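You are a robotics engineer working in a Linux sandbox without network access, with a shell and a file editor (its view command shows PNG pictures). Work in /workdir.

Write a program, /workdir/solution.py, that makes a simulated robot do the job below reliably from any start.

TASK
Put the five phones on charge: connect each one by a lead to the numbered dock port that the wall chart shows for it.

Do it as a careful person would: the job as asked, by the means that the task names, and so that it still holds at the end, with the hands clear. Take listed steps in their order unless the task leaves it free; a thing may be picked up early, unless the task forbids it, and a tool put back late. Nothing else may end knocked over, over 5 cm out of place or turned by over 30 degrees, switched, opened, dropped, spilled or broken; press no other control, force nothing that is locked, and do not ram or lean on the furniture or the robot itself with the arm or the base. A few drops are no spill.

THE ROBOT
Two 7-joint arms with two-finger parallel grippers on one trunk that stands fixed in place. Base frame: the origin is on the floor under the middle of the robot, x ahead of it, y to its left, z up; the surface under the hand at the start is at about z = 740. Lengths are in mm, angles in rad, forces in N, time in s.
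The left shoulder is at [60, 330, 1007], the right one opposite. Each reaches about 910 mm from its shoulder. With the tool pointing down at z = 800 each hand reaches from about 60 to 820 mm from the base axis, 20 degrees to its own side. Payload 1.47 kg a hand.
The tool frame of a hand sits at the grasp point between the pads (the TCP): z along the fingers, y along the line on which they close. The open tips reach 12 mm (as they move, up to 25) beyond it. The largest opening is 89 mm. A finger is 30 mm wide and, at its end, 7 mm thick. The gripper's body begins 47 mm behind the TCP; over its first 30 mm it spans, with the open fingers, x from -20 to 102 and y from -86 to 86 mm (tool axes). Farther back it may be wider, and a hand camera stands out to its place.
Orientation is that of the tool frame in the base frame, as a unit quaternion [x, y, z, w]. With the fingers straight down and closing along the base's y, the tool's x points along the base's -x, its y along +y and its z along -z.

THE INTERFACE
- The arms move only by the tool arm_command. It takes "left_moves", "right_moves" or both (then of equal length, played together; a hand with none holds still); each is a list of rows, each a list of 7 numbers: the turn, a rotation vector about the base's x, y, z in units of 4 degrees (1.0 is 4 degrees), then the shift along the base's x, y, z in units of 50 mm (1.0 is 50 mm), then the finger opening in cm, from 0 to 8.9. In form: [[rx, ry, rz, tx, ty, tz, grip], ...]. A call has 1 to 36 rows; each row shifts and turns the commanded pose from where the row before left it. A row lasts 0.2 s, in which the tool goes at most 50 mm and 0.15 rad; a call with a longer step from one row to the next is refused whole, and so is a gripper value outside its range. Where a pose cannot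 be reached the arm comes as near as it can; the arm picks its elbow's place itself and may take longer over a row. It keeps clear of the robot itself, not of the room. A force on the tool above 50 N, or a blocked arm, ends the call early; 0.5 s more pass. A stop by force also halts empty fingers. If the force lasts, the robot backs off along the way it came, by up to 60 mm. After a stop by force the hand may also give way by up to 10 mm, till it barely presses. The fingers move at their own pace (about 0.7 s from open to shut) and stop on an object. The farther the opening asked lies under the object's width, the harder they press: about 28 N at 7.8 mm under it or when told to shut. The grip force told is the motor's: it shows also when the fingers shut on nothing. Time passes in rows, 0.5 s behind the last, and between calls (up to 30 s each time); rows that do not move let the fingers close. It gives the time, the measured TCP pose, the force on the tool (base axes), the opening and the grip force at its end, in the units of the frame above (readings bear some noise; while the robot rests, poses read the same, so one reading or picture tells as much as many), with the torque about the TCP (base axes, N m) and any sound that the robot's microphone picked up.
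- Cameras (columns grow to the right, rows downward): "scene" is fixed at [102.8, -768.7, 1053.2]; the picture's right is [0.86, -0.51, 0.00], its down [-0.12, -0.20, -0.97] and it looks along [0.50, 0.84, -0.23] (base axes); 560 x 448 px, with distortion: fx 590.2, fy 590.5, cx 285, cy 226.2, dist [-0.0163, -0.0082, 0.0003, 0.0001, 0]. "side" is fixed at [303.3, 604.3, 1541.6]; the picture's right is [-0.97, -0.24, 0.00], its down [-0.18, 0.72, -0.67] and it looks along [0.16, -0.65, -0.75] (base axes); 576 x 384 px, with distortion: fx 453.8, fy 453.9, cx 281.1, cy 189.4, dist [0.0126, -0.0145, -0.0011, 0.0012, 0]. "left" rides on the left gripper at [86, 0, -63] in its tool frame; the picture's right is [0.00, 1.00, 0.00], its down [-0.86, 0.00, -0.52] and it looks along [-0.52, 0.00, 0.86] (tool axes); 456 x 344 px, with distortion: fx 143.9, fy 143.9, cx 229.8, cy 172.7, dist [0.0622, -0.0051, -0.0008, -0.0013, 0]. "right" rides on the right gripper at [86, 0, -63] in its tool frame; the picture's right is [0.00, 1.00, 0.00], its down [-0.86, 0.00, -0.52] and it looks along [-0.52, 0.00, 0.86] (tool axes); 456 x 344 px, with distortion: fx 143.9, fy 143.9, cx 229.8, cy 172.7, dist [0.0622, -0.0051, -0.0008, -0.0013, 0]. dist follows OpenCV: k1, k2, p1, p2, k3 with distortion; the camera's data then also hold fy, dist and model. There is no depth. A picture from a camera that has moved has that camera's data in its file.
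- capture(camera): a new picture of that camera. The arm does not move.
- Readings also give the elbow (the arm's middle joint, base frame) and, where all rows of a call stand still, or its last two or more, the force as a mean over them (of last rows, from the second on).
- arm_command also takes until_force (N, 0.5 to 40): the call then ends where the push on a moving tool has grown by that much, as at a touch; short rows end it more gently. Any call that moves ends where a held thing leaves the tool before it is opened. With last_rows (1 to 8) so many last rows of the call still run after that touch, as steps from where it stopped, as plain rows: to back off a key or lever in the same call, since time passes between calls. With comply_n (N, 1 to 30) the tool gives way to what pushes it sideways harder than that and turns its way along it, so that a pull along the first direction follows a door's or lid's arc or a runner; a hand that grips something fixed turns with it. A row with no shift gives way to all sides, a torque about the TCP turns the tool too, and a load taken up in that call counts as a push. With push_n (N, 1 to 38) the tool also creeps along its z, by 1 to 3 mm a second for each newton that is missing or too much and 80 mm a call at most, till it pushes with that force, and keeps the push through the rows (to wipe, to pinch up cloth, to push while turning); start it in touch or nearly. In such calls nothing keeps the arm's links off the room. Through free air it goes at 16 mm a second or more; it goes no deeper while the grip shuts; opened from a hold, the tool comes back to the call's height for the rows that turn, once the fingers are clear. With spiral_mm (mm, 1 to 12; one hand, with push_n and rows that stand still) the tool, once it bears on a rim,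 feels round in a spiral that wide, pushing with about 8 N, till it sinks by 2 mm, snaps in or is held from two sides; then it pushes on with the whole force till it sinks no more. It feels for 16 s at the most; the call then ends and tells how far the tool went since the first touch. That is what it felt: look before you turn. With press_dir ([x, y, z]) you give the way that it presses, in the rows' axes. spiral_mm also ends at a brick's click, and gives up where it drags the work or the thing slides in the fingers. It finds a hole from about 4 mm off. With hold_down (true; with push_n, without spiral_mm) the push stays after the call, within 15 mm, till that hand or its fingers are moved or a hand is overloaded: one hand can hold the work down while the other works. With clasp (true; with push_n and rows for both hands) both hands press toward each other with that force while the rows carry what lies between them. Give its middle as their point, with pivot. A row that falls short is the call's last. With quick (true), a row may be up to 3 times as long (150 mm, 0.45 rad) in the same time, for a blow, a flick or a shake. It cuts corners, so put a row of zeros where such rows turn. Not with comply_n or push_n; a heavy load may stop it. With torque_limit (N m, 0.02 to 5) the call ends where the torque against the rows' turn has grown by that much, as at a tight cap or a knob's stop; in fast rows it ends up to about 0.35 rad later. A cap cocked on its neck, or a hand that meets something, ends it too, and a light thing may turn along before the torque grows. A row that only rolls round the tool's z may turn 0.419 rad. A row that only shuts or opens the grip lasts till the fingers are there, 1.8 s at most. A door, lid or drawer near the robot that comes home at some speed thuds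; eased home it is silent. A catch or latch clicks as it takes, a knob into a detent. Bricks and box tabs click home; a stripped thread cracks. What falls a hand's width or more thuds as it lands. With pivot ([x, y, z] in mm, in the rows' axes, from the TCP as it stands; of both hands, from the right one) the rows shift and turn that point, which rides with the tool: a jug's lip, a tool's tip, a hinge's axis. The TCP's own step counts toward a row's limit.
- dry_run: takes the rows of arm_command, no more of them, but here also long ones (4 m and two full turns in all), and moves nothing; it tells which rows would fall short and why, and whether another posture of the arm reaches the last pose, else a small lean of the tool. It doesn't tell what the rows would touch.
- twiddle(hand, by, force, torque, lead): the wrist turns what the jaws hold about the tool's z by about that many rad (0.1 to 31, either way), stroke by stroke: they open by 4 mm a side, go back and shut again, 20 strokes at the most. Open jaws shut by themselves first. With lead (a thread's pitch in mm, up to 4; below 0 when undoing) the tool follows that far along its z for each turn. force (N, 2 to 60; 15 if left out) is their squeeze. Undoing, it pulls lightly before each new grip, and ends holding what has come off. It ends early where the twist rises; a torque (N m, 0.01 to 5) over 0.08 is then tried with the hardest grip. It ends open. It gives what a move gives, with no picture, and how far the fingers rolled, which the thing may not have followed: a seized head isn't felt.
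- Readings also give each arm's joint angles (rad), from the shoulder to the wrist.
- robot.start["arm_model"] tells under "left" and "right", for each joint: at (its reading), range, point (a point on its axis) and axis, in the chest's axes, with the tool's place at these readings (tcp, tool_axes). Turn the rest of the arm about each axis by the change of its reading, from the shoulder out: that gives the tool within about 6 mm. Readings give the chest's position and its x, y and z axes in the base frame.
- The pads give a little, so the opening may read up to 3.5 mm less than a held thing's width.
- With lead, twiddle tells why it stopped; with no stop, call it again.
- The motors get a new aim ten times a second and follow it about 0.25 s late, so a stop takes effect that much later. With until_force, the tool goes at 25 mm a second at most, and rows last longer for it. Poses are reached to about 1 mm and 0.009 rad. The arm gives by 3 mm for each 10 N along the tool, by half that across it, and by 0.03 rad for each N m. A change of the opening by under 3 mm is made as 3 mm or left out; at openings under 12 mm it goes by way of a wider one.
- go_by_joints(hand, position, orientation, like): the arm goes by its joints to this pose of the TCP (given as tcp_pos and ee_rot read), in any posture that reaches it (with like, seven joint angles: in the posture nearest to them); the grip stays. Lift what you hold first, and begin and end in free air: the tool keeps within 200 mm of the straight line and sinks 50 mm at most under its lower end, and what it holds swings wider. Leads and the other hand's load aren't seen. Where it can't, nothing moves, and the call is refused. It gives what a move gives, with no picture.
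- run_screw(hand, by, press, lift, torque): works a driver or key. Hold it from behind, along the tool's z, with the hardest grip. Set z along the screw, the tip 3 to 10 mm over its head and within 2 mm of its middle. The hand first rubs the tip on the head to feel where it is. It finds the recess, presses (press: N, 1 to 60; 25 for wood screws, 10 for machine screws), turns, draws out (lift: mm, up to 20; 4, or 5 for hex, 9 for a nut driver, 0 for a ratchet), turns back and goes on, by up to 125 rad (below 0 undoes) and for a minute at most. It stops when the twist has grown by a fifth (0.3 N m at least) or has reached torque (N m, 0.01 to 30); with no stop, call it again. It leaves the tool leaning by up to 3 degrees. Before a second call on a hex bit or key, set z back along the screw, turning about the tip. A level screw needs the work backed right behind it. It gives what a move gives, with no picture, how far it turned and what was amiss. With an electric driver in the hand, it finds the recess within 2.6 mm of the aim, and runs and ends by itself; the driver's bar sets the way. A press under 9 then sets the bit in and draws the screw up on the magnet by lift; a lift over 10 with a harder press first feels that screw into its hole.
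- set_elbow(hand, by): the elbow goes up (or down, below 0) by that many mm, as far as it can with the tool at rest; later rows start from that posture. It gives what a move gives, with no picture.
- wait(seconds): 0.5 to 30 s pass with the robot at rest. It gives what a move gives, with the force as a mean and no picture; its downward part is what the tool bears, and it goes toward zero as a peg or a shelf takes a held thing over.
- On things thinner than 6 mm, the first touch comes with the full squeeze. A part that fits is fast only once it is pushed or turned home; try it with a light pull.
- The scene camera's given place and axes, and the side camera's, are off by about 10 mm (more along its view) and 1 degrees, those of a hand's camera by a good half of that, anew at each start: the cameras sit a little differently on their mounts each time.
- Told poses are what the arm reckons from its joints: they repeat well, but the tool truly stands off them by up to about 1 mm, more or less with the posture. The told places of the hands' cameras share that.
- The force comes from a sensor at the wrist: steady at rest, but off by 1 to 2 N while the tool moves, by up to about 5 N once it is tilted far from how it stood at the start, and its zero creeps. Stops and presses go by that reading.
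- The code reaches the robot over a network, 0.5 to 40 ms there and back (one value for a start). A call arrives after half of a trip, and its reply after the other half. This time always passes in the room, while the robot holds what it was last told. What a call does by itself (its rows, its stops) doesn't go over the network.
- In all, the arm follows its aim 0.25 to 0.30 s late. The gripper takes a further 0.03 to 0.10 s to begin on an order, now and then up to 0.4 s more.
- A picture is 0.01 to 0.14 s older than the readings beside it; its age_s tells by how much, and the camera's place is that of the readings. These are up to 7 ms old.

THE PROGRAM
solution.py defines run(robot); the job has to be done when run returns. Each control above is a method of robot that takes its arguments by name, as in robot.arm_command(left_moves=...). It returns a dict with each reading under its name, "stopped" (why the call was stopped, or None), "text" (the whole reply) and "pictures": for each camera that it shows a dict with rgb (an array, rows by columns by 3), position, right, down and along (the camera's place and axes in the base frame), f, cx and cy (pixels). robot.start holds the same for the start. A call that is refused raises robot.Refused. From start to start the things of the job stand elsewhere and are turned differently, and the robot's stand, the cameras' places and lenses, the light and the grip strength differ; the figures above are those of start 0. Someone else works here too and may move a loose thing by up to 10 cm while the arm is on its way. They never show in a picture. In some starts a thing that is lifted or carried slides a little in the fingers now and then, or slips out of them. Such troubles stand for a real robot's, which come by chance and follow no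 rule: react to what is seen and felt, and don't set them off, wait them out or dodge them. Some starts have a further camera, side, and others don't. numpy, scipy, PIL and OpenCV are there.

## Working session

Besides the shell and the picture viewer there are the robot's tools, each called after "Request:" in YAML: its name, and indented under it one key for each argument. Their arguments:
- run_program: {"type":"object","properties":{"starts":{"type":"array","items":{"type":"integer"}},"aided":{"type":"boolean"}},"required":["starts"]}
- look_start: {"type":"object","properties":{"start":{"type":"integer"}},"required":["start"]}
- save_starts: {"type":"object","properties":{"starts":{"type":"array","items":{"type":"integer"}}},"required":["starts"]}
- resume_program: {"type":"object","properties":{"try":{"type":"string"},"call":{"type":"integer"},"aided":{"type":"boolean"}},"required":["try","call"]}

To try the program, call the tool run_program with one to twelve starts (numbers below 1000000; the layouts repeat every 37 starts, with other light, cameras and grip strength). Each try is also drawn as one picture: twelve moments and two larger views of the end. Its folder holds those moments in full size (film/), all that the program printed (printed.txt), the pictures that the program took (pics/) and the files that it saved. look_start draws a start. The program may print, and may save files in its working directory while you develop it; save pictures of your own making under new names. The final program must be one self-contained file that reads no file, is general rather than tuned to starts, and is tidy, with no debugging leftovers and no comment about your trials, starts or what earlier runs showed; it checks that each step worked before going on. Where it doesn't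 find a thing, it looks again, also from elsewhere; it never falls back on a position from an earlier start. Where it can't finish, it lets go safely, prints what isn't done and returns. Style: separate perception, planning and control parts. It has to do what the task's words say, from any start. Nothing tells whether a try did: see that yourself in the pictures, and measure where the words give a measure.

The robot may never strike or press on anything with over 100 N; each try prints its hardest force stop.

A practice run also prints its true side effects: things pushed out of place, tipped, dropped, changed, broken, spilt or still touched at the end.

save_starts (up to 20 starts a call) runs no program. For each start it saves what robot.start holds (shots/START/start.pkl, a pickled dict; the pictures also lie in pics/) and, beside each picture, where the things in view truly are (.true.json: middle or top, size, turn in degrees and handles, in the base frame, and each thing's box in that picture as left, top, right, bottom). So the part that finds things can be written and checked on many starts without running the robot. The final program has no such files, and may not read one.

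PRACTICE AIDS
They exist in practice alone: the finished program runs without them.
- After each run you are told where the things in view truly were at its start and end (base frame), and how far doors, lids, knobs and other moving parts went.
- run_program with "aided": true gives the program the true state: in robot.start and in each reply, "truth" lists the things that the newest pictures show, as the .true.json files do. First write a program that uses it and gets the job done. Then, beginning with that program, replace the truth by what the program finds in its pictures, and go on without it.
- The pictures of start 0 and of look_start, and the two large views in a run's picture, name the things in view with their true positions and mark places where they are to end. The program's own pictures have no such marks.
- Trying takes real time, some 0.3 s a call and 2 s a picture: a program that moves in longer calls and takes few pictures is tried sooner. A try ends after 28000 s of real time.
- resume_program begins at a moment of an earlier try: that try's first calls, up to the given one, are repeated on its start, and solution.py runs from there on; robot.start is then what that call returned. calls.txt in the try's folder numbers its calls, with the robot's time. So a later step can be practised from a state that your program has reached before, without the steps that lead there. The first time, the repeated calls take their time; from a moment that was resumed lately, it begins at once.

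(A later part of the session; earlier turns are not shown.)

```bash
cd /workdir; cat src/35_dock.py src/40_chart.py
```

```text
# ======================================================================================
# Perception: the dock, which also serves to calibrate the cameras
# ======================================================================================

def level_pose(x, y, z, yaw):
    return Pose([x, y, z], turn("z", yaw))


def search_dock(view, around, span, yaws, step):
    """The place near `around` (a frame) where the row of dark labels fits best, and its contrast."""
    length = (BAYS + 0.5) * PITCH
    log_grey = np.log(view.grey + 8)
    best = (-np.inf, None)
    for yaw in yaws:
        frame = around @ level_pose(0, 0, 0, yaw)
        grid = plane_grid([-span[0], -span[1] - length / 2, 0], [0, 1, 0], [1, 0, 0],
                          (2 * span[1] + length, 2 * span[0]), step)
        levels = [frame.outer(grid + z * UP) for z in LABEL_Z + np.array([-7, 0, 7])]
        shade = np.array([view.sample(level, log_grey) for level in levels])
        seen = view.shows(levels[1])
        dark = ndimage.uniform_filter1d(shade, round(58 / step), axis=2).max(axis=0)
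        light = ndimage.uniform_filter1d(shade, round(28 / step), axis=2).mean(axis=0)
        count = round(2 * span[1] / step)

        def at(image, y):
            first = round((length / 2 + y) / step)
            return image[:, first:first + count]

        contrasts = []
        for y in PORT_Y:
            beside = np.minimum(at(light, y - PITCH / 2), at(light, y + PITCH / 2))
            contrasts.append(np.where(at(seen, y), beside - at(dark, y), 0.0))
        score = np.mean(contrasts, axis=0) + 0.5 * np.min(contrasts, axis=0)
        row, column = np.unravel_index(score.argmax(), score.shape)
        if score[row, column] > best[0]:
            origin = frame.outer([row * step - span[0], column * step - span[1], 0])
            best = (score[row, column], Pose(origin, frame.axes))
    return best[1], best[0]


def label_outline():
    """Points on the rims of the labels, their outward normals and the rims' directions."""
    rim = [([0, a * LABEL_WIDTH, side * LABEL_HEIGHT / 2], [0, 0, side], [0, 1, 0])
           for a in np.linspace(-0.42, 0.42, 10) for side in (1, -1)]
    rim += [([0, side * LABEL_WIDTH / 2, a * LABEL_HEIGHT], [0, side, 0], [0, 0, 1])
            for a in np.linspace(-0.33, 0.33, 6) for side in (1, -1)]
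    points, normals, along = (np.array(part, float) for part in zip(*rim))
    centres = np.array([[0, y, LABEL_Z] for y in PORT_Y])
    return ((centres[:, None] + points).reshape(-1, 3), np.tile(normals, (BAYS, 1)),
            np.tile(along, (BAYS, 1)))


def finger_outline(opening):
    """Points on the outer rims of the fingers in the hand's frame, with normals and directions."""
    rim, x = [], FINGER_WIDTH / 2
    for side in (1, -1):
        inner = side * opening / 2
        rim += [([x, inner + side * FINGER_THICKNESS, z], [0, side, 0], [0, 0, 1])
                for z in np.linspace(11, 23, 7)]
        rim += [([x, inner + side * KNUCKLE_THICKNESS, z], [0, side, 0], [0, 0, 1])
                for z in np.linspace(-8, 4, 7)]
        rim += [([x, inner + side * y, FINGER_LENGTH], [0, 0, 1], [0, 1, 0])
                for y in np.linspace(2, 5, 7)]
    return tuple(np.array(part, float) for part in zip(*rim))


def search_mount(view):
    """The rough shift of the camera on its mount, from a view of the fingers against the table."""
    points, normals, _ = finger_outline(view.opening)
    steps = np.arange(-16, 16.1, 1.0)
    shifts = np.stack(np.meshgrid(steps, steps, steps), axis=-1).reshape(-1, 3)
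    score = -0.002 * (shifts ** 2).sum(axis=1) / 25
    for part in np.array_split(np.arange(len(shifts)), 4):
        outside, inside = (view.sample(view.hand.outer(points + gap * normals - shifts[part, None]),
                                       np.log(view.grey + 20)) for gap in (1.2, -1.2))
        score[part] += (outside - inside).mean(axis=1)
    return np.r_[shifts[score.argmax()], 0, 0, 0]


def calibrate(label_views, finger_view, dock):
    """Fit the dock's frame and the camera's mount to the rims of the labels and of the fingers.

    Returns the frame, the mount and the typical misfit in pixels.
    """
    labels, fingers = label_outline(), finger_outline(finger_view.opening)

    def unpack(state):
        return dock @ level_pose(*state[:4]), state[4:]

    def observe_labels(view, reach):
        pixels, across, good = find_edges(view, *labels, reach)
        good &= view.shows(labels[0])
        return labels[0][good], pixels[good], across[good]

    def observe_fingers(reach):
        hand = finger_view.hand
        pixels, across, good = find_edges(finger_view, hand.outer(fingers[0]), fingers[1] @ hand.axes.T,
                                          fingers[2] @ hand.axes.T, reach)
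        return fingers[0][good], pixels[good], across[good]

    def misfit(state, seen_labels, seen_fingers):
        frame, mount = unpack(state)
        parts = [((view.place(frame, mount).project(points) - pixels) * across).sum(axis=1)
                 for view, (points, pixels, across) in zip(label_views, seen_labels)]
        points, pixels, across = seen_fingers
        finger_view.place(frame, mount)
        finger_part = ((finger_view.project(finger_view.hand.outer(points)) - pixels) * across).sum(axis=1)
        return np.concatenate(parts + [finger_part] * 12 + [mount / np.repeat([20.0, 3.0], 3)])

    state = np.r_[np.zeros(4), search_mount(finger_view.place(dock, np.zeros(6)))]
    seen = []
    for view in label_views:
        apparent = search_dock(view.place(*unpack(state)), level_pose(0, 0, 0, 0), (24, 24),
                               np.arange(-3, 3.1, 1), 1.0)[0]
        seen.append(observe_labels(view.place(dock @ apparent, state[4:]), 3.0))
    finger_view.place(*unpack(state))
    for scale, reach in ((1.5, 3.0), (1.0, 3.0), (0.5, 2.0), (0.4, 1.5), (0.4, 1.5)):
        state = least_squares(misfit, state, args=(seen, observe_fingers(reach)), loss="soft_l1",
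                              f_scale=scale).x
        seen = [observe_labels(view.place(*unpack(state)), reach) for view in label_views]
        finger_view.place(*unpack(state))
    rim = observe_fingers(1.5)
    enough = len(rim[0]) > len(fingers[0]) / 2 and min(len(points) for points, _, _ in seen) > 20
    return *unpack(state), float(np.median(np.abs(misfit(state, seen, rim)))) if enough else np.inf

# ======================================================================================
# Perception: which phone goes to which port
# ======================================================================================

def composite(views, grid, images=None):
    """A plane put together from the views that show each part of it most sharply, and where seen."""
    total, weights = 0.0, 1e-12
    for view, image in zip(views, images or [None] * len(views)):
        pixels = view.project(grid)
        down, across = np.gradient(pixels, axis=(0, 1))
        density = np.abs(down[..., 0] * across[..., 1] - down[..., 1] * across[..., 0])
        distance = np.linalg.norm(grid - view.camera.origin, axis=-1)
        weight = view.shows(grid) * (np.minimum(density, 4.0) * 200 / distance) ** 3
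        total = total + weight[..., None] * view.sample(grid, image)
        weights = weights + weight
    return total / weights[..., None], weights > 1e-11


def hue_of(rgb):
    return float(cv2.cvtColor(np.float32([[rgb]]), cv2.COLOR_RGB2HSV)[0, 0, 0])


def saturation(rgb):
    return (rgb.max(axis=-1) - rgb.min(axis=-1)) / (rgb.max(axis=-1) + 0.15)


def glyph(ink):
    """The tallest mark in an ink image (0 to 1), centred and scaled to a standard height."""
    marks, count = ndimage.label(ink > 0.45)
    if count == 0:
        return None
    boxes = ndimage.find_objects(marks)
    tallest = int(np.argmax([rows.stop - rows.start for rows, _ in boxes]))
    rows, columns = boxes[tallest]
    mark = np.float32(ink * ndimage.binary_dilation(marks == tallest + 1, iterations=3))
    scale = 32 / (rows.stop - rows.start)
    middle = np.array([columns.start + columns.stop - 1, rows.start + rows.stop - 1]) / 2
    warp = np.c_[scale * np.eye(2), np.array([14, 20]) - scale * middle]
    shape = cv2.GaussianBlur(cv2.warpAffine(mark, warp, (29, 41)), None, 1.0)
    shape -= shape.mean()
    return shape / np.linalg.norm(shape)


@dataclass
class Bay:
    """What is seen of one port's label and of the phone beside it."""
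    digit: np.ndarray
    hue: float
    socket_width: float


def socket_blob(views, y):
    """The dark opening in a phone's front: its y and its width, or None."""
    step = 0.25
    grid = plane_grid([PHONE_FACE_X, y - 12, PHONE_SOCKET_Z + 4], [0, 1, 0], [0, 0, -1], (24, 8), step)
    front, seen = composite(views, grid)
    profile = front.max(axis=-1)[8:-8].mean(axis=0)
    case = np.median(np.r_[profile[:16], profile[-16:]])
    if not seen.all() or profile.min() > 0.8 * case:
        return None
    depth = np.clip((case - profile) / (case - profile.min()) - 0.3, 0, 0.4) / 0.4
    return y - 12 + step * float(depth @ np.arange(len(depth)) / depth.sum()), step * float(depth.sum())


def read_bays(views):
    """The five bays from left to right, or None if a part of them can't be made out."""
    bays = []
    for port_y, phone_y in zip(PORT_Y, PHONE_Y):
        face, seen = composite(views, plane_grid([0, port_y + 52, LABEL_Z + 14], [0, -1, 0], [0, 0, -1],
                                                 (40, 28), 0.4))
        white = np.median(face[:, :35].reshape(-1, 3), axis=0)
        label = face[:, 52:].mean(axis=-1)
        dark, light = np.percentile(label, [15, 95])
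        front, _ = composite(views, plane_grid([PHONE_FACE_X, phone_y + 16, PHONE_SOCKET_Z + 3],
                                               [0, -1, 0], [0, 0, -1], (32, 6), 1.0))
        colour = np.median(front.reshape(-1, 3), axis=0) / white
        digit, socket = glyph(np.clip((label - dark) / (light - dark + 1), 0, 1)), socket_blob(views, phone_y)
        if not seen.all() or digit is None or socket is None or saturation(colour) < 0.25:
            return None
        bays.append(Bay(digit, hue_of(colour), socket[1]))
    return bays


def read_chart(view):
    """The chart's columns as (hue of the phone's picture, digit under it), or None."""
    grid = plane_grid([WALL_DISTANCE, 420, 480], [0, -1, 0], [0, 0, -1], (840, 440), 1.0)
    wall, seen = view.sample(grid), view.shows(grid)
    paper = cv2.blur(cv2.morphologyEx(cv2.blur(wall, (7, 7)), cv2.MORPH_CLOSE, np.ones((51, 51))), (21, 21))
    wall = wall / (paper + 1)
    blocks, _ = ndimage.label(ndimage.binary_opening((wall.min(axis=-1) < 0.65) & seen, np.ones((25, 15))))
    columns_read = []
    for rows, columns in ndimage.find_objects(blocks):
        icon = wall[rows, columns].reshape(-1, 3)
        tint = saturation(icon)
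        middle = (columns.start + columns.stop) // 2
        below = wall[rows.stop + 5:rows.stop + 150, max(middle - 26, 0):middle + 26].mean(axis=-1)
        if np.percentile(tint, 85) < 0.13 or len(icon) > 8000 or len(below) < 120:
            continue
        dark = np.percentile(below, 2)
        digit = glyph(np.clip((0.92 - below) / (0.93 - dark), 0, 1)) if dark < 0.6 else None
        if digit is not None:
            columns_read.append((hue_of(np.average(icon, axis=0, weights=tint ** 2)), digit))
    return columns_read if len(columns_read) == BAYS else None


def match_chart(bays, columns):
    """For each phone (by its bay) the bay of its port, or None if the match is doubtful."""
    hue_gap = np.abs(wrap(np.array([[bay.hue - hue for hue, _ in columns] for bay in bays])))
    likeness = np.array([[float((digit * bay.digit).sum()) for bay in bays] for _, digit in columns])
    phones, column_of = linear_sum_assignment(hue_gap ** 2)
    each, port_of = linear_sum_assignment(-likeness)
    if hue_gap[phones, column_of].max() > 25 or likeness[each, port_of].min() < 0.6:
        return None
    return [int(port_of[column]) for column in column_of]
```

```bash
cd /workdir; cat src/45_plugs.py src/60_control.py dev/wrap.py dev/collect.py
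```

```text
# ======================================================================================
# Perception: plugs and cords on the table
# ======================================================================================

@dataclass
class Plug:
    """A loose plug. `fit` tells how well the picture bears it out, up to 1."""
    lead: Lead
    kind: PlugKind
    centre: np.ndarray
    yaw: float
    on_edge: bool = False
    fit: float = 0.0
    support: float = 0.0

    @property
    def width(self):
        return self.kind.height if self.on_edge else self.kind.width

    @property
    def height(self):
        return self.kind.width if self.on_edge else self.kind.height

    @property
    def pose(self):
        return level_pose(*self.centre[:2], 0, self.yaw)


def colour_gap(rgb, colour, shades):
    """How far each pixel is from the nearest shade of a colour."""
    colour = np.float32(colour)
    shade = np.clip(rgb @ colour / (colour @ colour), *shades)
    return np.linalg.norm(rgb - shade[..., None] * colour, axis=-1)


def disc(radius):
    return cv2.getStructuringElement(cv2.MORPH_ELLIPSE, (2 * round(radius) + 1,) * 2)


class TablePatch:
    """One view laid flat on the table: rows run along x, columns along y.

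    `evidence` holds, for each lead and for metal, a map that is near 1 on it, near -1 on bare
    table, and near 0 where something else is in the way.
    """

    LEVEL = 4.5

    def __init__(self, view, low, high, step, hidden=()):
        self.eye, self.low, self.step = view.camera.origin, np.array(low, float), step
        self.grid = plane_grid([*low, self.LEVEL], [0, 1, 0], [1, 0, 0], (high[1] - low[1], high[0] - low[0]), step)
        rgb = view.sample(self.grid)
        seen = view.shows(self.grid) & (self.grid[..., 0] < -2)
        for corners in hidden:
            cover = np.zeros(seen.shape, np.uint8)
            cv2.fillConvexPoly(cover, cv2.convexHull(np.int32(self.cell(self.cast(corners)))), 1)
            seen &= cover == 0
        self.colour = rgb / self._table_colour(rgb, seen)

        table = colour_gap(self.colour, (1, 1, 1), TABLE_SHADES)
        gaps = {lead: colour_gap(self.colour, lead.colour, lead.shades) for lead in LEADS}
        nearest = np.min(list(gaps.values()), axis=0)
        strange = (table > 0.08) | (nearest < table)
        bulky = cv2.morphologyEx(np.uint8(strange & seen), cv2.MORPH_OPEN, disc(16 / step))
        self.known = seen & (cv2.dilate(bulky, disc(4 / step)) == 0)
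        self.bluish = seen & (self.colour[..., 0] < 0.65 * self.colour[..., 1]) & (self.colour[..., 2] > 0.5)
        self.taken = self.known & (nearest < table)
        self.bare = self.known & ~self.taken
        gaps["metal"] = colour_gap(self.colour, METAL_COLOUR, METAL_SHADES)
        self.evidence = {}
        for name, gap in gaps.items():
            own = np.clip(1.5 * (table - gap) / (table + gap + 0.01), -1, 1)
            other = (nearest < 0.5 * table) & (gap > nearest + 0.05)
            self.evidence[name] = np.float32(np.where(self.known, np.where(other, -0.4, own), -0.1))

    def _table_colour(self, rgb, seen):
        """The colour that the bare table has in each place."""
        near = seen & (np.linalg.norm(self.grid[..., :2] - self.eye[:2], axis=-1) < 130)
        typical = np.median(rgb[near if near.any() else np.ones_like(seen)], axis=0)
        bare = np.float32(seen & (colour_gap(rgb / typical, (1, 1, 1), (0.7, 1.25)) < 0.045))
        bare = cv2.erode(bare, disc(1.5 / self.step))
        size = (round(30 / self.step),) * 2
        weight = cv2.blur(cv2.blur(bare, size), size)[..., None]
        return (cv2.blur(cv2.blur(rgb * bare[..., None], size), size) + 0.01 * typical) / (weight + 0.01)

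    def cast(self, points):
        """Where the camera sees points of the room against this patch."""
        ray = np.asarray(points, float) - self.eye
        return self.eye + ray * ((self.LEVEL - self.eye[2]) / ray[..., 2:])

    def cell(self, points):
        return np.float32((points[..., 1::-1] - self.low[::-1]) / self.step)

    def sample(self, image, points, outside=0.0):
        cells = self.cell(points)
        return cv2.remap(np.float32(image), cells[..., 0], cells[..., 1], cv2.INTER_LINEAR, borderValue=outside)


def plug_boxes(kind, on_edge, slant):
    """The plug's outline as boxes (is metal, from, to, half width), seen at a slant (along, across)."""
    width, height = (kind.height, kind.width) if on_edge else (kind.width, kind.height)
    tip_width, tip_height = (kind.tip_height, kind.tip_width) if on_edge else (kind.tip_width, kind.tip_height)
    along, across = np.abs(slant) / 2
    rear, front = kind.rear - along * height, kind.front + along * height
    relief = min(kind.rear - RELIEF_LENGTH, rear - 1)
    return [(False, rear, front, width / 2 + across * height),
            (False, relief, rear, RELIEF_WIDTH / 2),
            (False, relief - 9, relief, CORD_WIDTH / 2),
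            (True, front, max(kind.tip + along * tip_height, front + 1), tip_width / 2 + across * tip_height)]


def fit_plug(patch, lead, shapes, centre, yaws, reach, step):
    """For each shape (kind, on edge), the place within reach of `centre` that the patch best bears out."""
    count, margin = round(reach / step), round(36 / step)
    side = (2 * (count + margin) + 1) * step
    best = {}
    for yaw in yaws:
        frame = level_pose(*centre[:2], 0, yaw)
        grid = frame.outer(plane_grid([(step - side) / 2] * 2 + [0], [0, 1, 0], [1, 0, 0], (side, side), step))
        sums = [cv2.integral(patch.sample(patch.evidence[name], grid, -0.1)) for name in (lead, "metal")]
        eye = frame.inner(patch.eye)
        for kind, on_edge in shapes:
            support, area = 0.0, 0.0
            for metal, start, end, half in plug_boxes(kind, on_edge, eye[:2] / eye[2]):
                first, last = (margin + round(place / step + 0.5) for place in (start, end))
                right, left = margin - round(half / step - 0.5), margin + round(half / step - 0.5) + 1
                corners = [sums[metal][row:row + 2 * count + 1, column:column + 2 * count + 1]
                           for row in (first, last) for column in (right, left)]
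                weight = step ** 2 * (0.6 if metal else 1.0)
                support = support + weight * (corners[0] - corners[1] - corners[2] + corners[3])
                area += weight * (last - first) * (left - right)
            row, column = np.unravel_index(support.argmax(), support.shape)
            found = float(support[row, column])
            if (kind, on_edge) not in best or found > best[kind, on_edge].support:
                place = frame.outer([(row - count) * step, (column - count) * step, 0])
                best[kind, on_edge] = Plug(lead, kind, place, float(wrap(yaw)), on_edge, found / area, found)
    return list(best.values())


def plug_spots(patch, lead):
    """Places where the lead's colour is thicker than a cord, the best first."""
    size = round(8 / patch.step) | 1
    thick = cv2.blur(cv2.blur(patch.evidence[lead], (size, size)), (size, size))
    peaks = (thick == cv2.dilate(thick, disc(14 / patch.step))) & (thick > 0.1)
    return patch.grid[peaks][np.argsort(-thick[peaks])][:5]


def find_plugs(patch, lead, shapes):
    """For each place that may hold a plug of this lead, the best fit of each shape."""
    found = []
    for spot in plug_spots(patch, lead):
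        rough = max(fit_plug(patch, lead, shapes, spot, np.arange(0, 360, 10), 10, 1.0), key=lambda plug: plug.support)
        found.append(fit_plug(patch, lead, shapes, rough.centre, rough.yaw + np.arange(-10, 11, 2), 5, 0.5))
    return found

# ======================================================================================
# Control
# ======================================================================================

class Arm:
    """One arm. Rows are relative to the commanded pose, so that pose is tracked as `aim`."""

    MAX_ROWS = 36
    MAX_TURN = 0.12

    def __init__(self, robot, side):
        self.robot, self.side = robot, side
        self.sign = 1 if side == "left" else -1
        self.kinematics = Kinematics(robot.start, side)
        self.reply = robot.start
        self.aim = self.pose
        self.opening = min(self.width, 89.0)
        self.mount = np.zeros(6)

    def _read(self, name):
        return self.reply[f"{self.side}_{name}"]

    @property
    def pose(self):
        return Pose(self._read("tcp_pos"), Rotation.from_quat(self._read("ee_rot")).as_matrix())

    @property
    def width(self):
        return float(self._read("width"))

    @property
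    def force(self):
        return np.array(self.reply.get(f"{self.side}_mean force", self._read("contact_force")), float)

    @property
    def heard_snap(self):
        return "snap" in str(self.reply.get("heard", ""))

    def _rows(self, poses, step):
        rows, last = [], self.aim
        for pose in poses:
            shift = pose.origin - last.origin
            spin = Rotation.from_matrix(pose.axes @ last.axes.T).as_rotvec()
            count = int(max(1, np.ceil(np.linalg.norm(shift) / step),
                            np.ceil(np.linalg.norm(spin) / self.MAX_TURN)))
            row = np.r_[np.degrees(spin) / 4 / count, shift / 50 / count, self.opening / 10]
            rows += [row.tolist()] * count
            last = pose
        return rows

    def move(self, *poses, step=35.0, opening=None, rest=0, pressing=False, **options):
        """Go straight through the poses; tells whether the last one was reached without a stop."""
        if opening is not None:
            self.opening = float(np.clip(opening, 0, 89))
        rows = self._rows(poses, step) + [[0.0] * 6 + [self.opening / 10]] * rest
        for first in range(0, len(rows), self.MAX_ROWS):
            self.reply = self.robot.arm_command(
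                **{f"{self.side}_moves": rows[first:first + self.MAX_ROWS]}, **options)
            if self.reply["stopped"] or "out of reach" in self.reply["text"]:
                self.aim = self.pose
                return False
        if poses:
            self.aim = poses[-1]
        if not pressing:
            error = self.pose.origin - self.aim.origin
            if np.linalg.norm(error) > 4.0:
                self.aim = self.pose
                return False
            self.aim = self.aim.shifted(0.25 * error)
        return True

    def shift(self, by, **options):
        return self.move(self.aim.shifted(by), **options)

    def set_opening(self, opening, **options):
        self.move(opening=opening, rest=2, **options)

    def travel(self, pose):
        """Go through free air by the joints, into an easy posture; tells whether it got there."""
        found = self.kinematics.posture(pose)
        if found is None:
            return False
        try:
            self.reply = self.robot.go_by_joints(
                hand=self.side, position=pose.origin.tolist(),
                orientation=Rotation.from_matrix(pose.axes).as_quat().tolist(), like=found[0].tolist())
        except self.robot.Refused:
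            return self.move(pose)
        arrived = not self.reply["stopped"] and np.linalg.norm(self.pose.origin - pose.origin) < 4.0
        self.aim = pose if arrived else self.pose
        return arrived

    def look(self):
        picture = self.robot.capture(camera=self.side)["pictures"][self.side]
        return View(picture, self.pose, self.mount, self.width)


# ---- development recorder
import sys as _sys, pickle as _pickle, traceback as _tb, time as _time
class _Rec:
    def __init__(s, robot):
        s.r = robot; s.start = robot.start; s.Refused = robot.Refused; s.n = 0; s.calls = 0; s.last = robot.start; s.tag = ''; s.truth = {}
        for t in robot.start.get('truth') or []: s.truth[t['name']] = t
    def __getattr__(s, name):
        f = getattr(s.r, name)
        def call(**k):
            try: r = f(**k)
            except s.Refused as e:
                print('   REFUSED', name, str(e)[:300]); raise
            s.calls += 1
            for t in r.get('truth') or []: s.truth[t['name']] = t
            if name == 'capture':
                s.n += 1; c = k['camera']
                tag = s.tag or _sys._getframe(2).f_code.co_name
                _pickle.dump(dict(pic=r['pictures'][c], truth=r.get('truth'), state={a: b for a, b in s.last.items() if a not in ('pictures', 'text', 'truth')}, cam=c, tag=tag), open(f'shot_{s.n:03d}_{c}_{tag}.pkl', 'wb'))
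                print(f'   #{s.calls} shot {s.n} {c} {tag}')
            elif name == 'dry_run': print('   dry', r['text'][:200])
            else:
                s.last = r; h = k.get('hand') or ('left' if 'left_moves' in k else 'right')
                R = Rotation.from_quat(r[h + '_ee_rot']).as_matrix() @ np.diag([-1., 1, -1])
                ex = [l for l in r['text'].split('\n') if l and not l.startswith(('left_', 'right_', 'chest', 'time_s', 'right joints', 'left joints'))]
                print(f"   #{s.calls} {name[:3]} {h[0]} t{r['time_s']:.0f}", r[h + '_tcp_pos'], Rotation.from_matrix(R).as_euler('ZYX', degrees=True).round(1).tolist(), 'F', r.get(h + '_mean force', r[h + '_contact_force']), 'w', r[h + '_width'], 'q', np.round(r[h + '_joint angles'], 1).tolist() if name != 'arm_command' else round(r[h + '_joint angles'][6], 1), ' | '.join(ex)[:160])
            return r
        return call
_run = globals().get('run')
def run(robot):
    _sys.stdout = open('log.txt', 'w', buffering=1); t0 = _time.time()
    try: (globals().get('dev_run') or _run)(_Rec(robot))
    except Exception: _tb.print_exc(file=_sys.stdout)
    print('REAL', round(_time.time() - t0), 'cpu', round(_time.process_time()))

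REF={'yellow cased phone':(560,-167),'red cased phone':(582,145),'blue cased phone':(582,249),'screen spray':(262,317),'green cased phone':(582,-63),'orange cased phone':(582,41)}
def dev_run(robot):
    t=[t for t in robot.start['truth'] if t['name'] in REF][0]; off=np.r_[np.array(t['centre'][:2])-REF[t['name']],0]; print('OFF',off)
    D=Pose(np.array([498,41,740.])+off,np.eye(3))
    arms=[Arm(robot,s) for s in ('left','right')]
    def look(a,tag): robot.tag=tag; a.look()
    for a in arms:
        a.travel(Pose([430,a.sign*330,1000],hand_axes(0,10))); a.set_opening(24); look(a,'first')
    for a in arms:
        y=a.sign*90-52
        for i,(x,dy,z,yaw,tilt) in enumerate([(-80,0,150,0,0),(-60,-a.sign*50,90,0,25),(-70,0,80,30*a.sign,0),(-70,a.sign*40,80,-30*a.sign,0),(-90,0,80,0,-25)]):
            p=D@Pose([x,y+dy,z],hand_axes(yaw,tilt))
            (a.travel if i==0 else a.move)(p); look(a,f'cal{i}')
        a.shift([0,0,70])
        if a.sign==1:
            a.travel(D@Pose([70,0,345],hand_axes(0,55))); look(a,'chart')
        for Y in ((30,190) if a.sign==1 else (-130,-290)):
            a.travel(D@Pose([-45,Y,130],hand_axes(0,-15))); look(a,'survey')
        names=[n for n in robot.truth if n.endswith('plug')]
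        names=[n for n in names if (n.split()[1] in('white','black','purple'))==(a.sign==1)]
        for j,n in enumerate(names):
            t=robot.truth[n]; yaw=wrap(t['yaw']+90); u=heading(yaw); c=np.r_[t['centre'][:2],0]
            if a.sign==1 and c[1]-off[1]>240: continue
            if j%2==0:
                a.move(Pose(c+60*u+[0,0,850],hand_axes(yaw))); look(a,'over')
                a.move(Pose(c-5*u+[0,0,845],hand_axes(yaw)),Pose(c-5*u+[0,0,790],hand_axes(yaw))); look(a,'near'); a.shift([0,0,70])
        a.shift([0,0,30])
        a.travel(Pose([330,a.sign*500,1020],hand_axes(30*a.sign)))
```

```bash
cd /workdir; cat dev/aided1.py data.py tools.py lay.py t_cal.py t_plug.py t_close.py t_chart.py pr.sh; ls runs/011_start58 runs/011_start58/* | head -80
```

```text
import sys; sys.path.insert(0,'/workdir')
from explib import *
import traceback
sys.stdout=open('log.txt','w',buffering=1)
class Arm:
    def __init__(s,rig,side):
        s.rig=rig; s.side=side; s.grip=89; s.aim,s.aimR=s.pose()
    def read(s,k): return s.rig.last[s.side+'_'+k]
    def pose(s): return np.array(s.read('tcp_pos'),float),Rot.from_quat(s.read('ee_rot')).as_matrix()
    def force(s): return np.array(s.rig.last.get(s.side+'_mean force',s.read('contact_force')),float)
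    def rows(s,path,step,turn=.12):
        rows=[]; p0,R0=s.aim,s.aimR
        for p,R in path:
            R=R0 if R is None else R; rv=Rot.from_matrix(R@R0.T).as_rotvec(); d=np.array(p,float)-p0
            n=max(1,int(np.ceil(max(np.linalg.norm(d)/step,np.linalg.norm(rv)/turn))))
            rows+=[list(map(float,[*(np.degrees(rv)/4/n),*(d/50/n),s.grip/10]))]*n; p0,R0=np.array(p,float),R
        return rows,p0,R0
    def move(s,path,grip=None,step=40,still=0,free=True,**k):
        if grip is not None: s.grip=grip
        rows,p,R=s.rows(path,step); rows+=[[0]*6+[s.grip/10]]*still
        for i in range(0,len(rows),36):
            r=s.rig.last=s.rig.robot.arm_command(**{s.side+'_moves':rows[i:i+36]},**k)
            if r['stopped']: break
        mp,mR=s.pose()
        if r['stopped']: s.aim,s.aimR=mp,mR
        else:
            s.aim,s.aimR=p,R
            if free and np.linalg.norm(mp-p)<2: s.aim=p+.25*(mp-p)
        print(' ',s.side,'t',r['time_s'],'aim',p.round(1),'at',mp,'F',s.force(),'w',s.read('width'),s.read('grasp_force'),r.get('heard',''),(r['stopped'] or '')[:90],np.round(np.degrees(Rot.from_matrix(mR@R.T).magnitude()),1), s.read('joint angles')[6])
        if np.linalg.norm(mp-p)>3 and free and not r['stopped']: extra(r)
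        return r
    def by(s,d,**k): return s.move([(s.aim+d,None)],**k)
class Rig:
    def __init__(s,robot):
        s.robot=robot; s.last=robot.start; s.arms={h:Arm(s,h) for h in ('left','right')}; s.n=0; s.truth={}
    def snap(s,c,tag):
        r=s.robot.capture(camera=c); s.n+=1
        for t in r.get('truth',[]): s.truth[t['name']]=t
        pickle.dump(dict(pic=r['pictures'][c],truth=r.get('truth'),state={k:v for k,v in s.last.items() if k not in('pictures','text','truth')},cam=c,tag=tag),open(f'shot_{s.n:03d}_{c}_{tag}.pkl','wb'))
        return r
REF={'yellow cased phone':(560,-167),'red cased phone':(582,145),'blue cased phone':(582,249),'screen spray':(262,317),'green cased phone':(582,-63),'orange cased phone':(582,41)}
KIND={'wide':(16,4.5,5,22),'slim':(12,4,4.5,19),'round':(9,4.5,8,23)}
def run(robot):
    try: main(robot)
    except Exception: traceback.print_exc(file=sys.stdout)
def main(robot):
    g=Rig(robot); L,Rt=g.arms['left'],g.arms['right']
    t=[t for t in robot.start['truth'] if t['name'] in REF][0]; off=np.r_[np.array(t['centre'][:2])-REF[t['name']],0]; print('OFF',off)
    park={'left':np.array([400,240,900.])+off,'right':np.array([400,-160,900.])+off}
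    for a in (Rt,L):
        a.move([(np.r_[park[a.side][:2],a.aim[2]],None),(park[a.side],ori(0,-15))])
    for a,sg in ((L,1),(Rt,-1)):
        y=park[a.side][1]
        for i,(dx,dy,z,yaw,tilt) in enumerate([(50,-40*sg,830,0,0),(60,-40*sg,850,0,30),(50,-20*sg,830,35*sg,10),(30,-80*sg,830,-25*sg,10),(70,-20*sg,850,0,-25)]):
            a.move([(park[a.side]+[dx,dy,z-900],ori(yaw,tilt))],grip=89 if i%2==0 else 30,still=2); g.snap(a.side,f'cal{i}')
        a.move([(park[a.side],ori(0,-15))],grip=89)
    def survey():
        for a in (L,Rt): a.move([(np.r_[a.aim[:2],900],None),(park[a.side],ori(0,-15))],grip=89,still=1); g.snap(a.side,'survey')
        g.snap('scene','survey')
    phones={'blue':249,'red':145,'orange':41,'green':-63,'yellow':-167}; port={'blue':2,'red':4,'orange':1,'green':5,'yellow':3}
    pairs=[('purple','red'),('black','orange'),('white','blue'),('pink','green'),('grey','yellow')]
    W=[(f'wide {l} plug',np.array([498,301-104*port[p],759.])+off) for l,p in pairs]
    S=[(f'{"round" if l=="grey" else "slim"} {l} plug',np.array([500,phones[p],788.7])+off) for l,p in pairs]
    jobs=[j for ws in zip(W,S) for j in ws] if MODE==0 else W+S
    for name,sock in jobs:
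        survey(); t=g.truth[name]; print('JOB',name,t['centre'],t['yaw']+90,t['tilt'],t['foot_top_z'],sock)
        w,hz,back,tip=KIND[name.split()[0]]; yaw=(t['yaw']+90+180)%360-180
        u=np.array([np.cos(np.radians(yaw)),np.sin(np.radians(yaw)),0]); p=np.array(t['centre'])-back*u
        side='left' if (p[1]+sock[1])/2+2*yaw>0 else 'right'; a=g.arms[side]; o=g.arms['right' if side=='left' else 'left']; sg=1 if side=='left' else -1
        o.move([(np.array([330,-sg*420,1000]),ori())])
        a.move([(np.r_[p[:2],880],ori(yaw)),(np.r_[p[:2]+20*u[:2],835],None)],grip=w+8 if w>9 else 18,still=1); g.snap(side,'hover')
        t=g.truth[name]; yaw=(t['yaw']+90+180)%360-180; u=np.array([np.cos(np.radians(yaw)),np.sin(np.radians(yaw)),0]); p=np.array(t['centre'])-back*u
        a.move([(np.r_[p[:2],830],ori(yaw))]); r=a.move([(np.r_[p[:2],780],ori(yaw))],step=5,until_force=4,still=1); g.snap(side,'low')
        r=a.move([(np.r_[p[:2],762],None)],step=1.2,until_force=2.5); zt=a.pose()[0][2]; print('TOUCH',a.pose()[0])
        a.by([0,0,.7]); a.by([0,0,0],grip=0,still=1); z0=a.pose()[0][2]; g.snap(side,'grip'); print('GRIP',g.truth[name],a.pose()[0])
        if abs(a.read('width')-w)>2.5:
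            print('BADGRIP'); a.by([0,0,0],grip=w+10); a.by([0,0,80]); continue
        goal=np.r_[sock[0]-tip-back,sock[1],z0+sock[2]-740-hz]
        a.move([(np.r_[a.aim[:2]-10*u[:2],835],None)],step=20,still=1); g.snap(side,'lift')
        a.move([(np.r_[goal[0]-25,goal[1],835],ori()),(goal-[15,0,0],None),(goal-[3,0,0],None)],step=20,still=1); g.snap(side,'pre'); print('PRE',g.truth[name],a.pose()[0])
        if a.read('width')<3: print('LOST'); a.by([-20,0,80]); continue
        ok=False
        for dy,dz in [(0,0),(0,1.3),(0,-1.3),(1.3,0),(-1.3,0)]:
            a.move([(goal+[-3,dy,dz],ori())]); f0=a.force(); f=np.zeros(3); start=a.aim.copy()
            for i in range(14):
                r=a.by([5 if i==0 else 3,.35*f[1],.25*f[2]-.03*(i>0)*0],step=1.5,still=2,free=False); f=a.force()-f0
                depth=a.pose()[0][0]-goal[0]
                if r.get('heard') and 'snap' in r['heard']: ok=True; break
                if f[0]<-30 or (f[0]<-14 and depth<1): break
            print('PUSH',name,dy,dz,ok,'depth',round(depth,1),f.round(1),a.pose()[0]-goal)
            if ok: break
            a.move([(start,None)],step=3)
        if ok:
            for i in range(2):
                f=a.force()-f0; a.by(f*[.45,.35,.25]+[.5,0,0],step=3,still=2,free=False)
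            print('SEATED',name,a.pose()[0]-goal,np.degrees(Rot.from_matrix(a.pose()[1]@DOWN.T).as_rotvec()).round(1)); g.snap(side,'seated')
        a.by([0,0,0],grip=w+8 if w>9 else 18,still=1); a.by([-2,0,0]); a.by([0,0,60],step=20); g.snap(side,'after'); print('AFTER',g.truth[name])
    survey()
from lay import *; import main as M, os
from main import Pose, Rotation, hand_axes, View, level_pose
np.set_printoptions(suppress=True,linewidth=220,precision=2)
I=Pose(np.zeros(3),np.eye(3))
def view(s,frame=I,mount=np.zeros(6)):
    c=s['cam']; st=s['state']; v=View(s['pic'],Pose(st[c+'_tcp_pos'],Rotation.from_quat(st[c+'_ee_rot']).as_matrix()),st[c+'_width'],frame,mount); v.shot=s; return v
def runs(p): return [os.path.basename(d) for d in sorted(glob.glob('/workdir/runs/'+p))]
def true_dock(run): 
    o=offset(truth(int(run.split('start')[1])%37)); return level_pose(498+o[0],-11+o[1],740,0)
def cal(r,c):
    o,a,m=pickle.load(open('/workdir/tmp/cal.pkl','rb'))[r,c]; return Pose(o,a),m
def views(r,pat): return [view(s,*cal(r,s['cam'])) for s in shots(r,pat) if s['cam']!='scene']
u8=lambda im:np.clip(im,0,255).astype(np.uint8)
def plugs_true(r,s):
    D=true_dock(r); o={}
    for t in s['truth'] or []:
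        if t['name'].endswith('plug'):
            k,c,_=t['name'].split(); o[c,k]=(D.inner(t['centre']),M.wrap(t['yaw']+90),t['tilt'],t['foot_top_z'])
    return o
import pickle, json, glob, numpy as np, cv2
def load(n): return pickle.load(open(f'/workdir/shots/{n}/start.pkl','rb'))
def truth(n):
    d={}
    for f in glob.glob(f'/workdir/shots/{n}/pics/*.true.json'):
        for t in json.load(open(f))['things']: d[t['name']]=t
    return d
def save(name,rgb,s=1):
    if s!=1: rgb=cv2.resize(rgb,None,fx=s,fy=s,interpolation=cv2.INTER_CUBIC)
    cv2.imwrite(f'/workdir/tmp/{name}.png',rgb[...,::-1] if rgb.ndim==3 else rgb)
def cap(run,tag):
    d=glob.glob(f'/workdir/runs/{run:03d}_*')[0] if isinstance(run,int) else run
    r=pickle.load(open(f'{d}/cap_{tag}.pkl','rb')); return list(r['pictures'].values())[0]
def grid(ims,cols):
    h=max(i.shape[0] for i in ims); w=max(i.shape[1] for i in ims)
    ims=[np.pad(i if i.ndim==3 else np.dstack([i]*3),((0,h-i.shape[0]),(0,w-i.shape[1]),(0,0))) for i in ims]
    while len(ims)%cols: ims.append(np.zeros_like(ims[0]))
    return np.vstack([np.hstack(ims[i:i+cols]) for i in range(0,len(ims),cols)])
def shots(d,pat='*'): return [pickle.load(open(f,'rb')) for f in sorted(glob.glob(f'/workdir/runs/{d}/shot_{pat}.pkl'))]
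from tools import *
REF={'yellow cased phone':(560,-167),'red cased phone':(582,145),'blue cased phone':(582,249),'screen spray':(262,317),'green cased phone':(582,-63),'orange cased phone':(582,41)}
def offset(t):
    for k in REF:
        if k in t: return np.round((np.array(t[k]['centre'][:2])-REF[k])/50)*50
COL={'white':(200,200,200),'black':(0,0,0),'purple':(130,50,190),'pink':(255,110,160),'grey':(110,110,110)}
from data import *
import time,sys
out=pickle.load(open('tmp/cal.pkl','rb'))
for r in runs(sys.argv[1]):
    D=true_dock(r)
    for c in('left','right'):
        V=[view(s) for s in shots(r,f'*{c}_cal*')]; t=time.time()
        m0=M.search_mount(V[-1].place(D,np.zeros(6)))
        F,m,e=M.calibrate(V[:-1],V[-1],D@level_pose(-4,3,0,.5)); out[r,c]=(F.origin,F.axes,m)
        v=V[-1]; P,N,T=M.finger_outline(v.opening); H=v.hand
        px,ac,g=M.find_edges(v,H.outer(P),N@H.axes.T,T@H.axes.T,3.)
        d=((px-v.project(H.outer(P)))*ac).sum(1)/((v.project(H.outer(P+N))-v.project(H.outer(P)))*ac).sum(1); d=np.median(d.reshape(6,7),1)
        res=[]
        for v in V[:-1]:
            P,N,T=M.label_outline(); px,ac,g=M.find_edges(v,P,N,T,1.5); g&=v.shows(P); q=((px-v.project(P))*ac).sum(1)[g]; res+=[f'{len(q)}:{np.median(abs(q)):.2f}']
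        print(r[9:],c[0],F.origin-D.origin,round(np.degrees(np.arctan2(F.axes[1,0],F.axes[0,0])),2),m0[:3],m,round(e,2),d,*res,round(time.time()-t,1))
pickle.dump(out,open('tmp/cal.pkl','wb'))
from data import *
import time,sys
from collections import defaultdict
E=defaultdict(list); ims=[]
for r in runs(sys.argv[1]):
    for v in views(r,'*survey'):
        t=time.time(); y=v.camera.origin[1]; P=M.TablePatch(v,(-280,y-140),(0,y+140),.8); T=plugs_true(r,v.shot)
        im=u8(P.colour*128); im[~P.known]//=2
        for lead in M.LEADS:
            sh=[(k,e) for k in (M.WIDE,lead.phone_plug) for e in (False,True) if not(e and k is M.ROUND)]
            for fits in M.find_plugs(P,lead,sh):
                p=max(fits,key=lambda p:p.support)
                if abs(p.centre[1]-y)>100: continue
                k=min(T,key=lambda k:np.linalg.norm(T[k][0][:2]-p.centre[:2])); d=p.pose.inner(T[k][0])[:2]; dy=(p.yaw-T[k][1]+90)%180-90
                ok=k==(lead.name,p.kind.name) and not p.on_edge and np.linalg.norm(d)<5 and abs(p.yaw)<90
                if ok: E[k].append([*d,dy,p.fit,p.support,p.support-sorted(q.support for q in fits)[-2]])
                elif p.fit>.15: print(r,lead.name,p.kind.name,p.on_edge,p.centre[:2],round(p.yaw),round(p.fit,2),round(p.support),'near',k,d)
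                if p.fit>.15:
                  for m,a,b,h in M.plug_boxes(p.kind,p.on_edge,(0,0)): cv2.polylines(im,[np.int32(P.cell(p.pose.outer([[a,h,0],[b,h,0],[b,-h,0],[a,-h,0]]))*16)],True,(0,255,0) if ok else (255,0,0),1,shift=4)
        ims.append(im[::-1,::-1])
print(time.time()-t)
for k,a in sorted(E.items()): a=np.array(a); print(k,len(a),'mean',a.mean(0),'sd',a.std(0)[:3],'min',a.min(0)[3:])
save('a',grid(ims[:20],4))
from data import *
import time,sys
from collections import defaultdict
E=defaultdict(list); ims=[]; L={l.name:l for l in M.LEADS}
for r in runs(sys.argv[1]):
    for v in views(r,'*over')+views(r,'*near'):
        tag=v.shot['tag']; c=v.hand.outer([60 if tag=='over' else -5,0,0]); T=plugs_true(r,v.shot); k=min(T,key=lambda k:np.linalg.norm(T[k][0][:2]-c[:2])); lead=L[k[0]]
        if abs(T[k][1])>90: continue
        t=time.time(); P=M.TablePatch(v,c[:2]-70,c[:2]+70,.5)
        sh=[(q,e) for q in (M.WIDE,lead.phone_plug) for e in (False,True) if not(e and q is M.ROUND)]
        fits=M.fit_plug(P,lead,sh,T[k][0]+[1,1,0],T[k][1]+np.arange(-8,8.1,1),5,.25); t=time.time()-t
        p=[f for f in fits if f.kind.name==k[1] and not f.on_edge][0]; d=p.pose.inner(T[k][0])[:2]
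        E[tag,k[0],k[1]].append([*d,p.yaw-T[k][1],p.fit,p.support-max(f.support for f in fits if f is not p)])
        g=p.pose.outer(M.plane_grid([35,25,0],[0,-1,0],[-1,0,0],(50,80),.4))
        im=np.hstack([u8(P.sample(P.colour*128,g)),np.dstack([u8(128+127*P.sample(P.evidence[lead],g))]*3)]).copy()
        eye=p.pose.inner(P.eye)
        for m,a,b,h in M.plug_boxes(p.kind,p.on_edge,eye[:2]/eye[2]): cv2.rectangle(im,(125+int((25-h)/.4+.5),int((35-a)/.4+.5)),(125+int((25+h)/.4+.5),int((35-b)/.4+.5)),(255,0,0),1)
        if r[-2:] in('63','69','58'): ims.append(im)
print(t)
for k,a in sorted(E.items()): a=np.array(a); print(k,len(a),'mean',a.mean(0),'sd',a.std(0)[:3],'min',a.min(0)[3:])
save('a',grid(ims[:28],7))
from data import *
import sys
for r in runs(sys.argv[1]):
    V=views(r,'*cal[0-3]')
    b=M.read_bays(V); ch=M.read_chart(views(r,'*chart')[0])
    print(r,b and [round(x.hue) for x in b],ch and [round(h) for h,_ in ch],b and ch and M.match_chart(b,ch),end=' ')
    if b and ch:
        L=np.array([[float((d*x.digit).sum()) for x in b] for _,d in ch]); S=np.sort(L,1); print('   ',S[:,-1],S[:,-2])
#!/bin/bash
d=$(ls -d runs/* | tail -${1:-1} | head -1); echo $d
grep -v "^cap" $d/log.txt | sed -e 's/stop None pics \[\]//' -e 's/([0-9.]*s)//' -e "s/'size[^]]*\], //" -e 's/, /,/g' | cut -c1-330
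runs/011_start58/calls.txt
runs/011_start58/film.png
runs/011_start58/log.txt
runs/011_start58/printed.txt
runs/011_start58/shot_001_left_first.pkl
runs/011_start58/shot_002_right_first.pkl
runs/011_start58/shot_003_left_cal0.pkl
runs/011_start58/shot_004_left_cal1.pkl
runs/011_start58/shot_005_left_cal2.pkl
runs/011_start58/shot_006_left_cal3.pkl
runs/011_start58/shot_007_left_cal4.pkl
runs/011_start58/shot_008_left_chart.pkl
runs/011_start58/shot_009_left_survey.pkl
runs/011_start58/shot_010_left_survey.pkl
runs/011_start58/shot_011_left_over.pkl
runs/011_start58/shot_012_left_near.pkl
runs/011_start58/shot_013_left_over.pkl
runs/011_start58/shot_014_left_near.pkl
runs/011_start58/shot_015_left_over.pkl
runs/011_start58/shot_016_left_near.pkl
runs/011_start58/shot_017_right_cal0.pkl
runs/011_start58/shot_018_right_cal1.pkl
runs/011_start58/shot_019_right_cal2.pkl
runs/011_start58/shot_020_right_cal3.pkl
runs/011_start58/shot_021_right_cal4.pkl
runs/011_start58/shot_022_right_survey.pkl
runs/011_start58/shot_023_right_survey.pkl
runs/011_start58/shot_024_right_over.pkl
runs/011_start58/shot_025_right_near.pkl
runs/011_start58/shot_026_right_over.pkl
runs/011_start58/shot_027_right_near.pkl
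runs/011_start58/solution.py

runs/011_start58:
calls.txt
film
film.png
log.txt
pics
printed.txt
shot_001_left_first.pkl
shot_002_right_first.pkl
shot_003_left_cal0.pkl
shot_004_left_cal1.pkl
shot_005_left_cal2.pkl
shot_006_left_cal3.pkl
shot_007_left_cal4.pkl
shot_008_left_chart.pkl
shot_009_left_survey.pkl
shot_010_left_survey.pkl
shot_011_left_over.pkl
shot_012_left_near.pkl
shot_013_left_over.pkl
shot_014_left_near.pkl
shot_015_left_over.pkl
shot_016_left_near.pkl
shot_017_right_cal0.pkl
shot_018_right_cal1.pkl
shot_019_right_cal2.pkl
shot_020_right_cal3.pkl
shot_021_right_cal4.pkl
shot_022_right_survey.pkl
shot_023_right_survey.pkl
shot_024_right_over.pkl
shot_025_right_near.pkl
shot_026_right_over.pkl
shot_027_right_near.pkl
solution.py

runs/011_start58/film:
00_0s.png
01_6s.png
02_12s.png
03_22s.png
04_28s.png
05_33s.png
06_40s.png
07_46s.png
08_52s.png
09_64s.png
```

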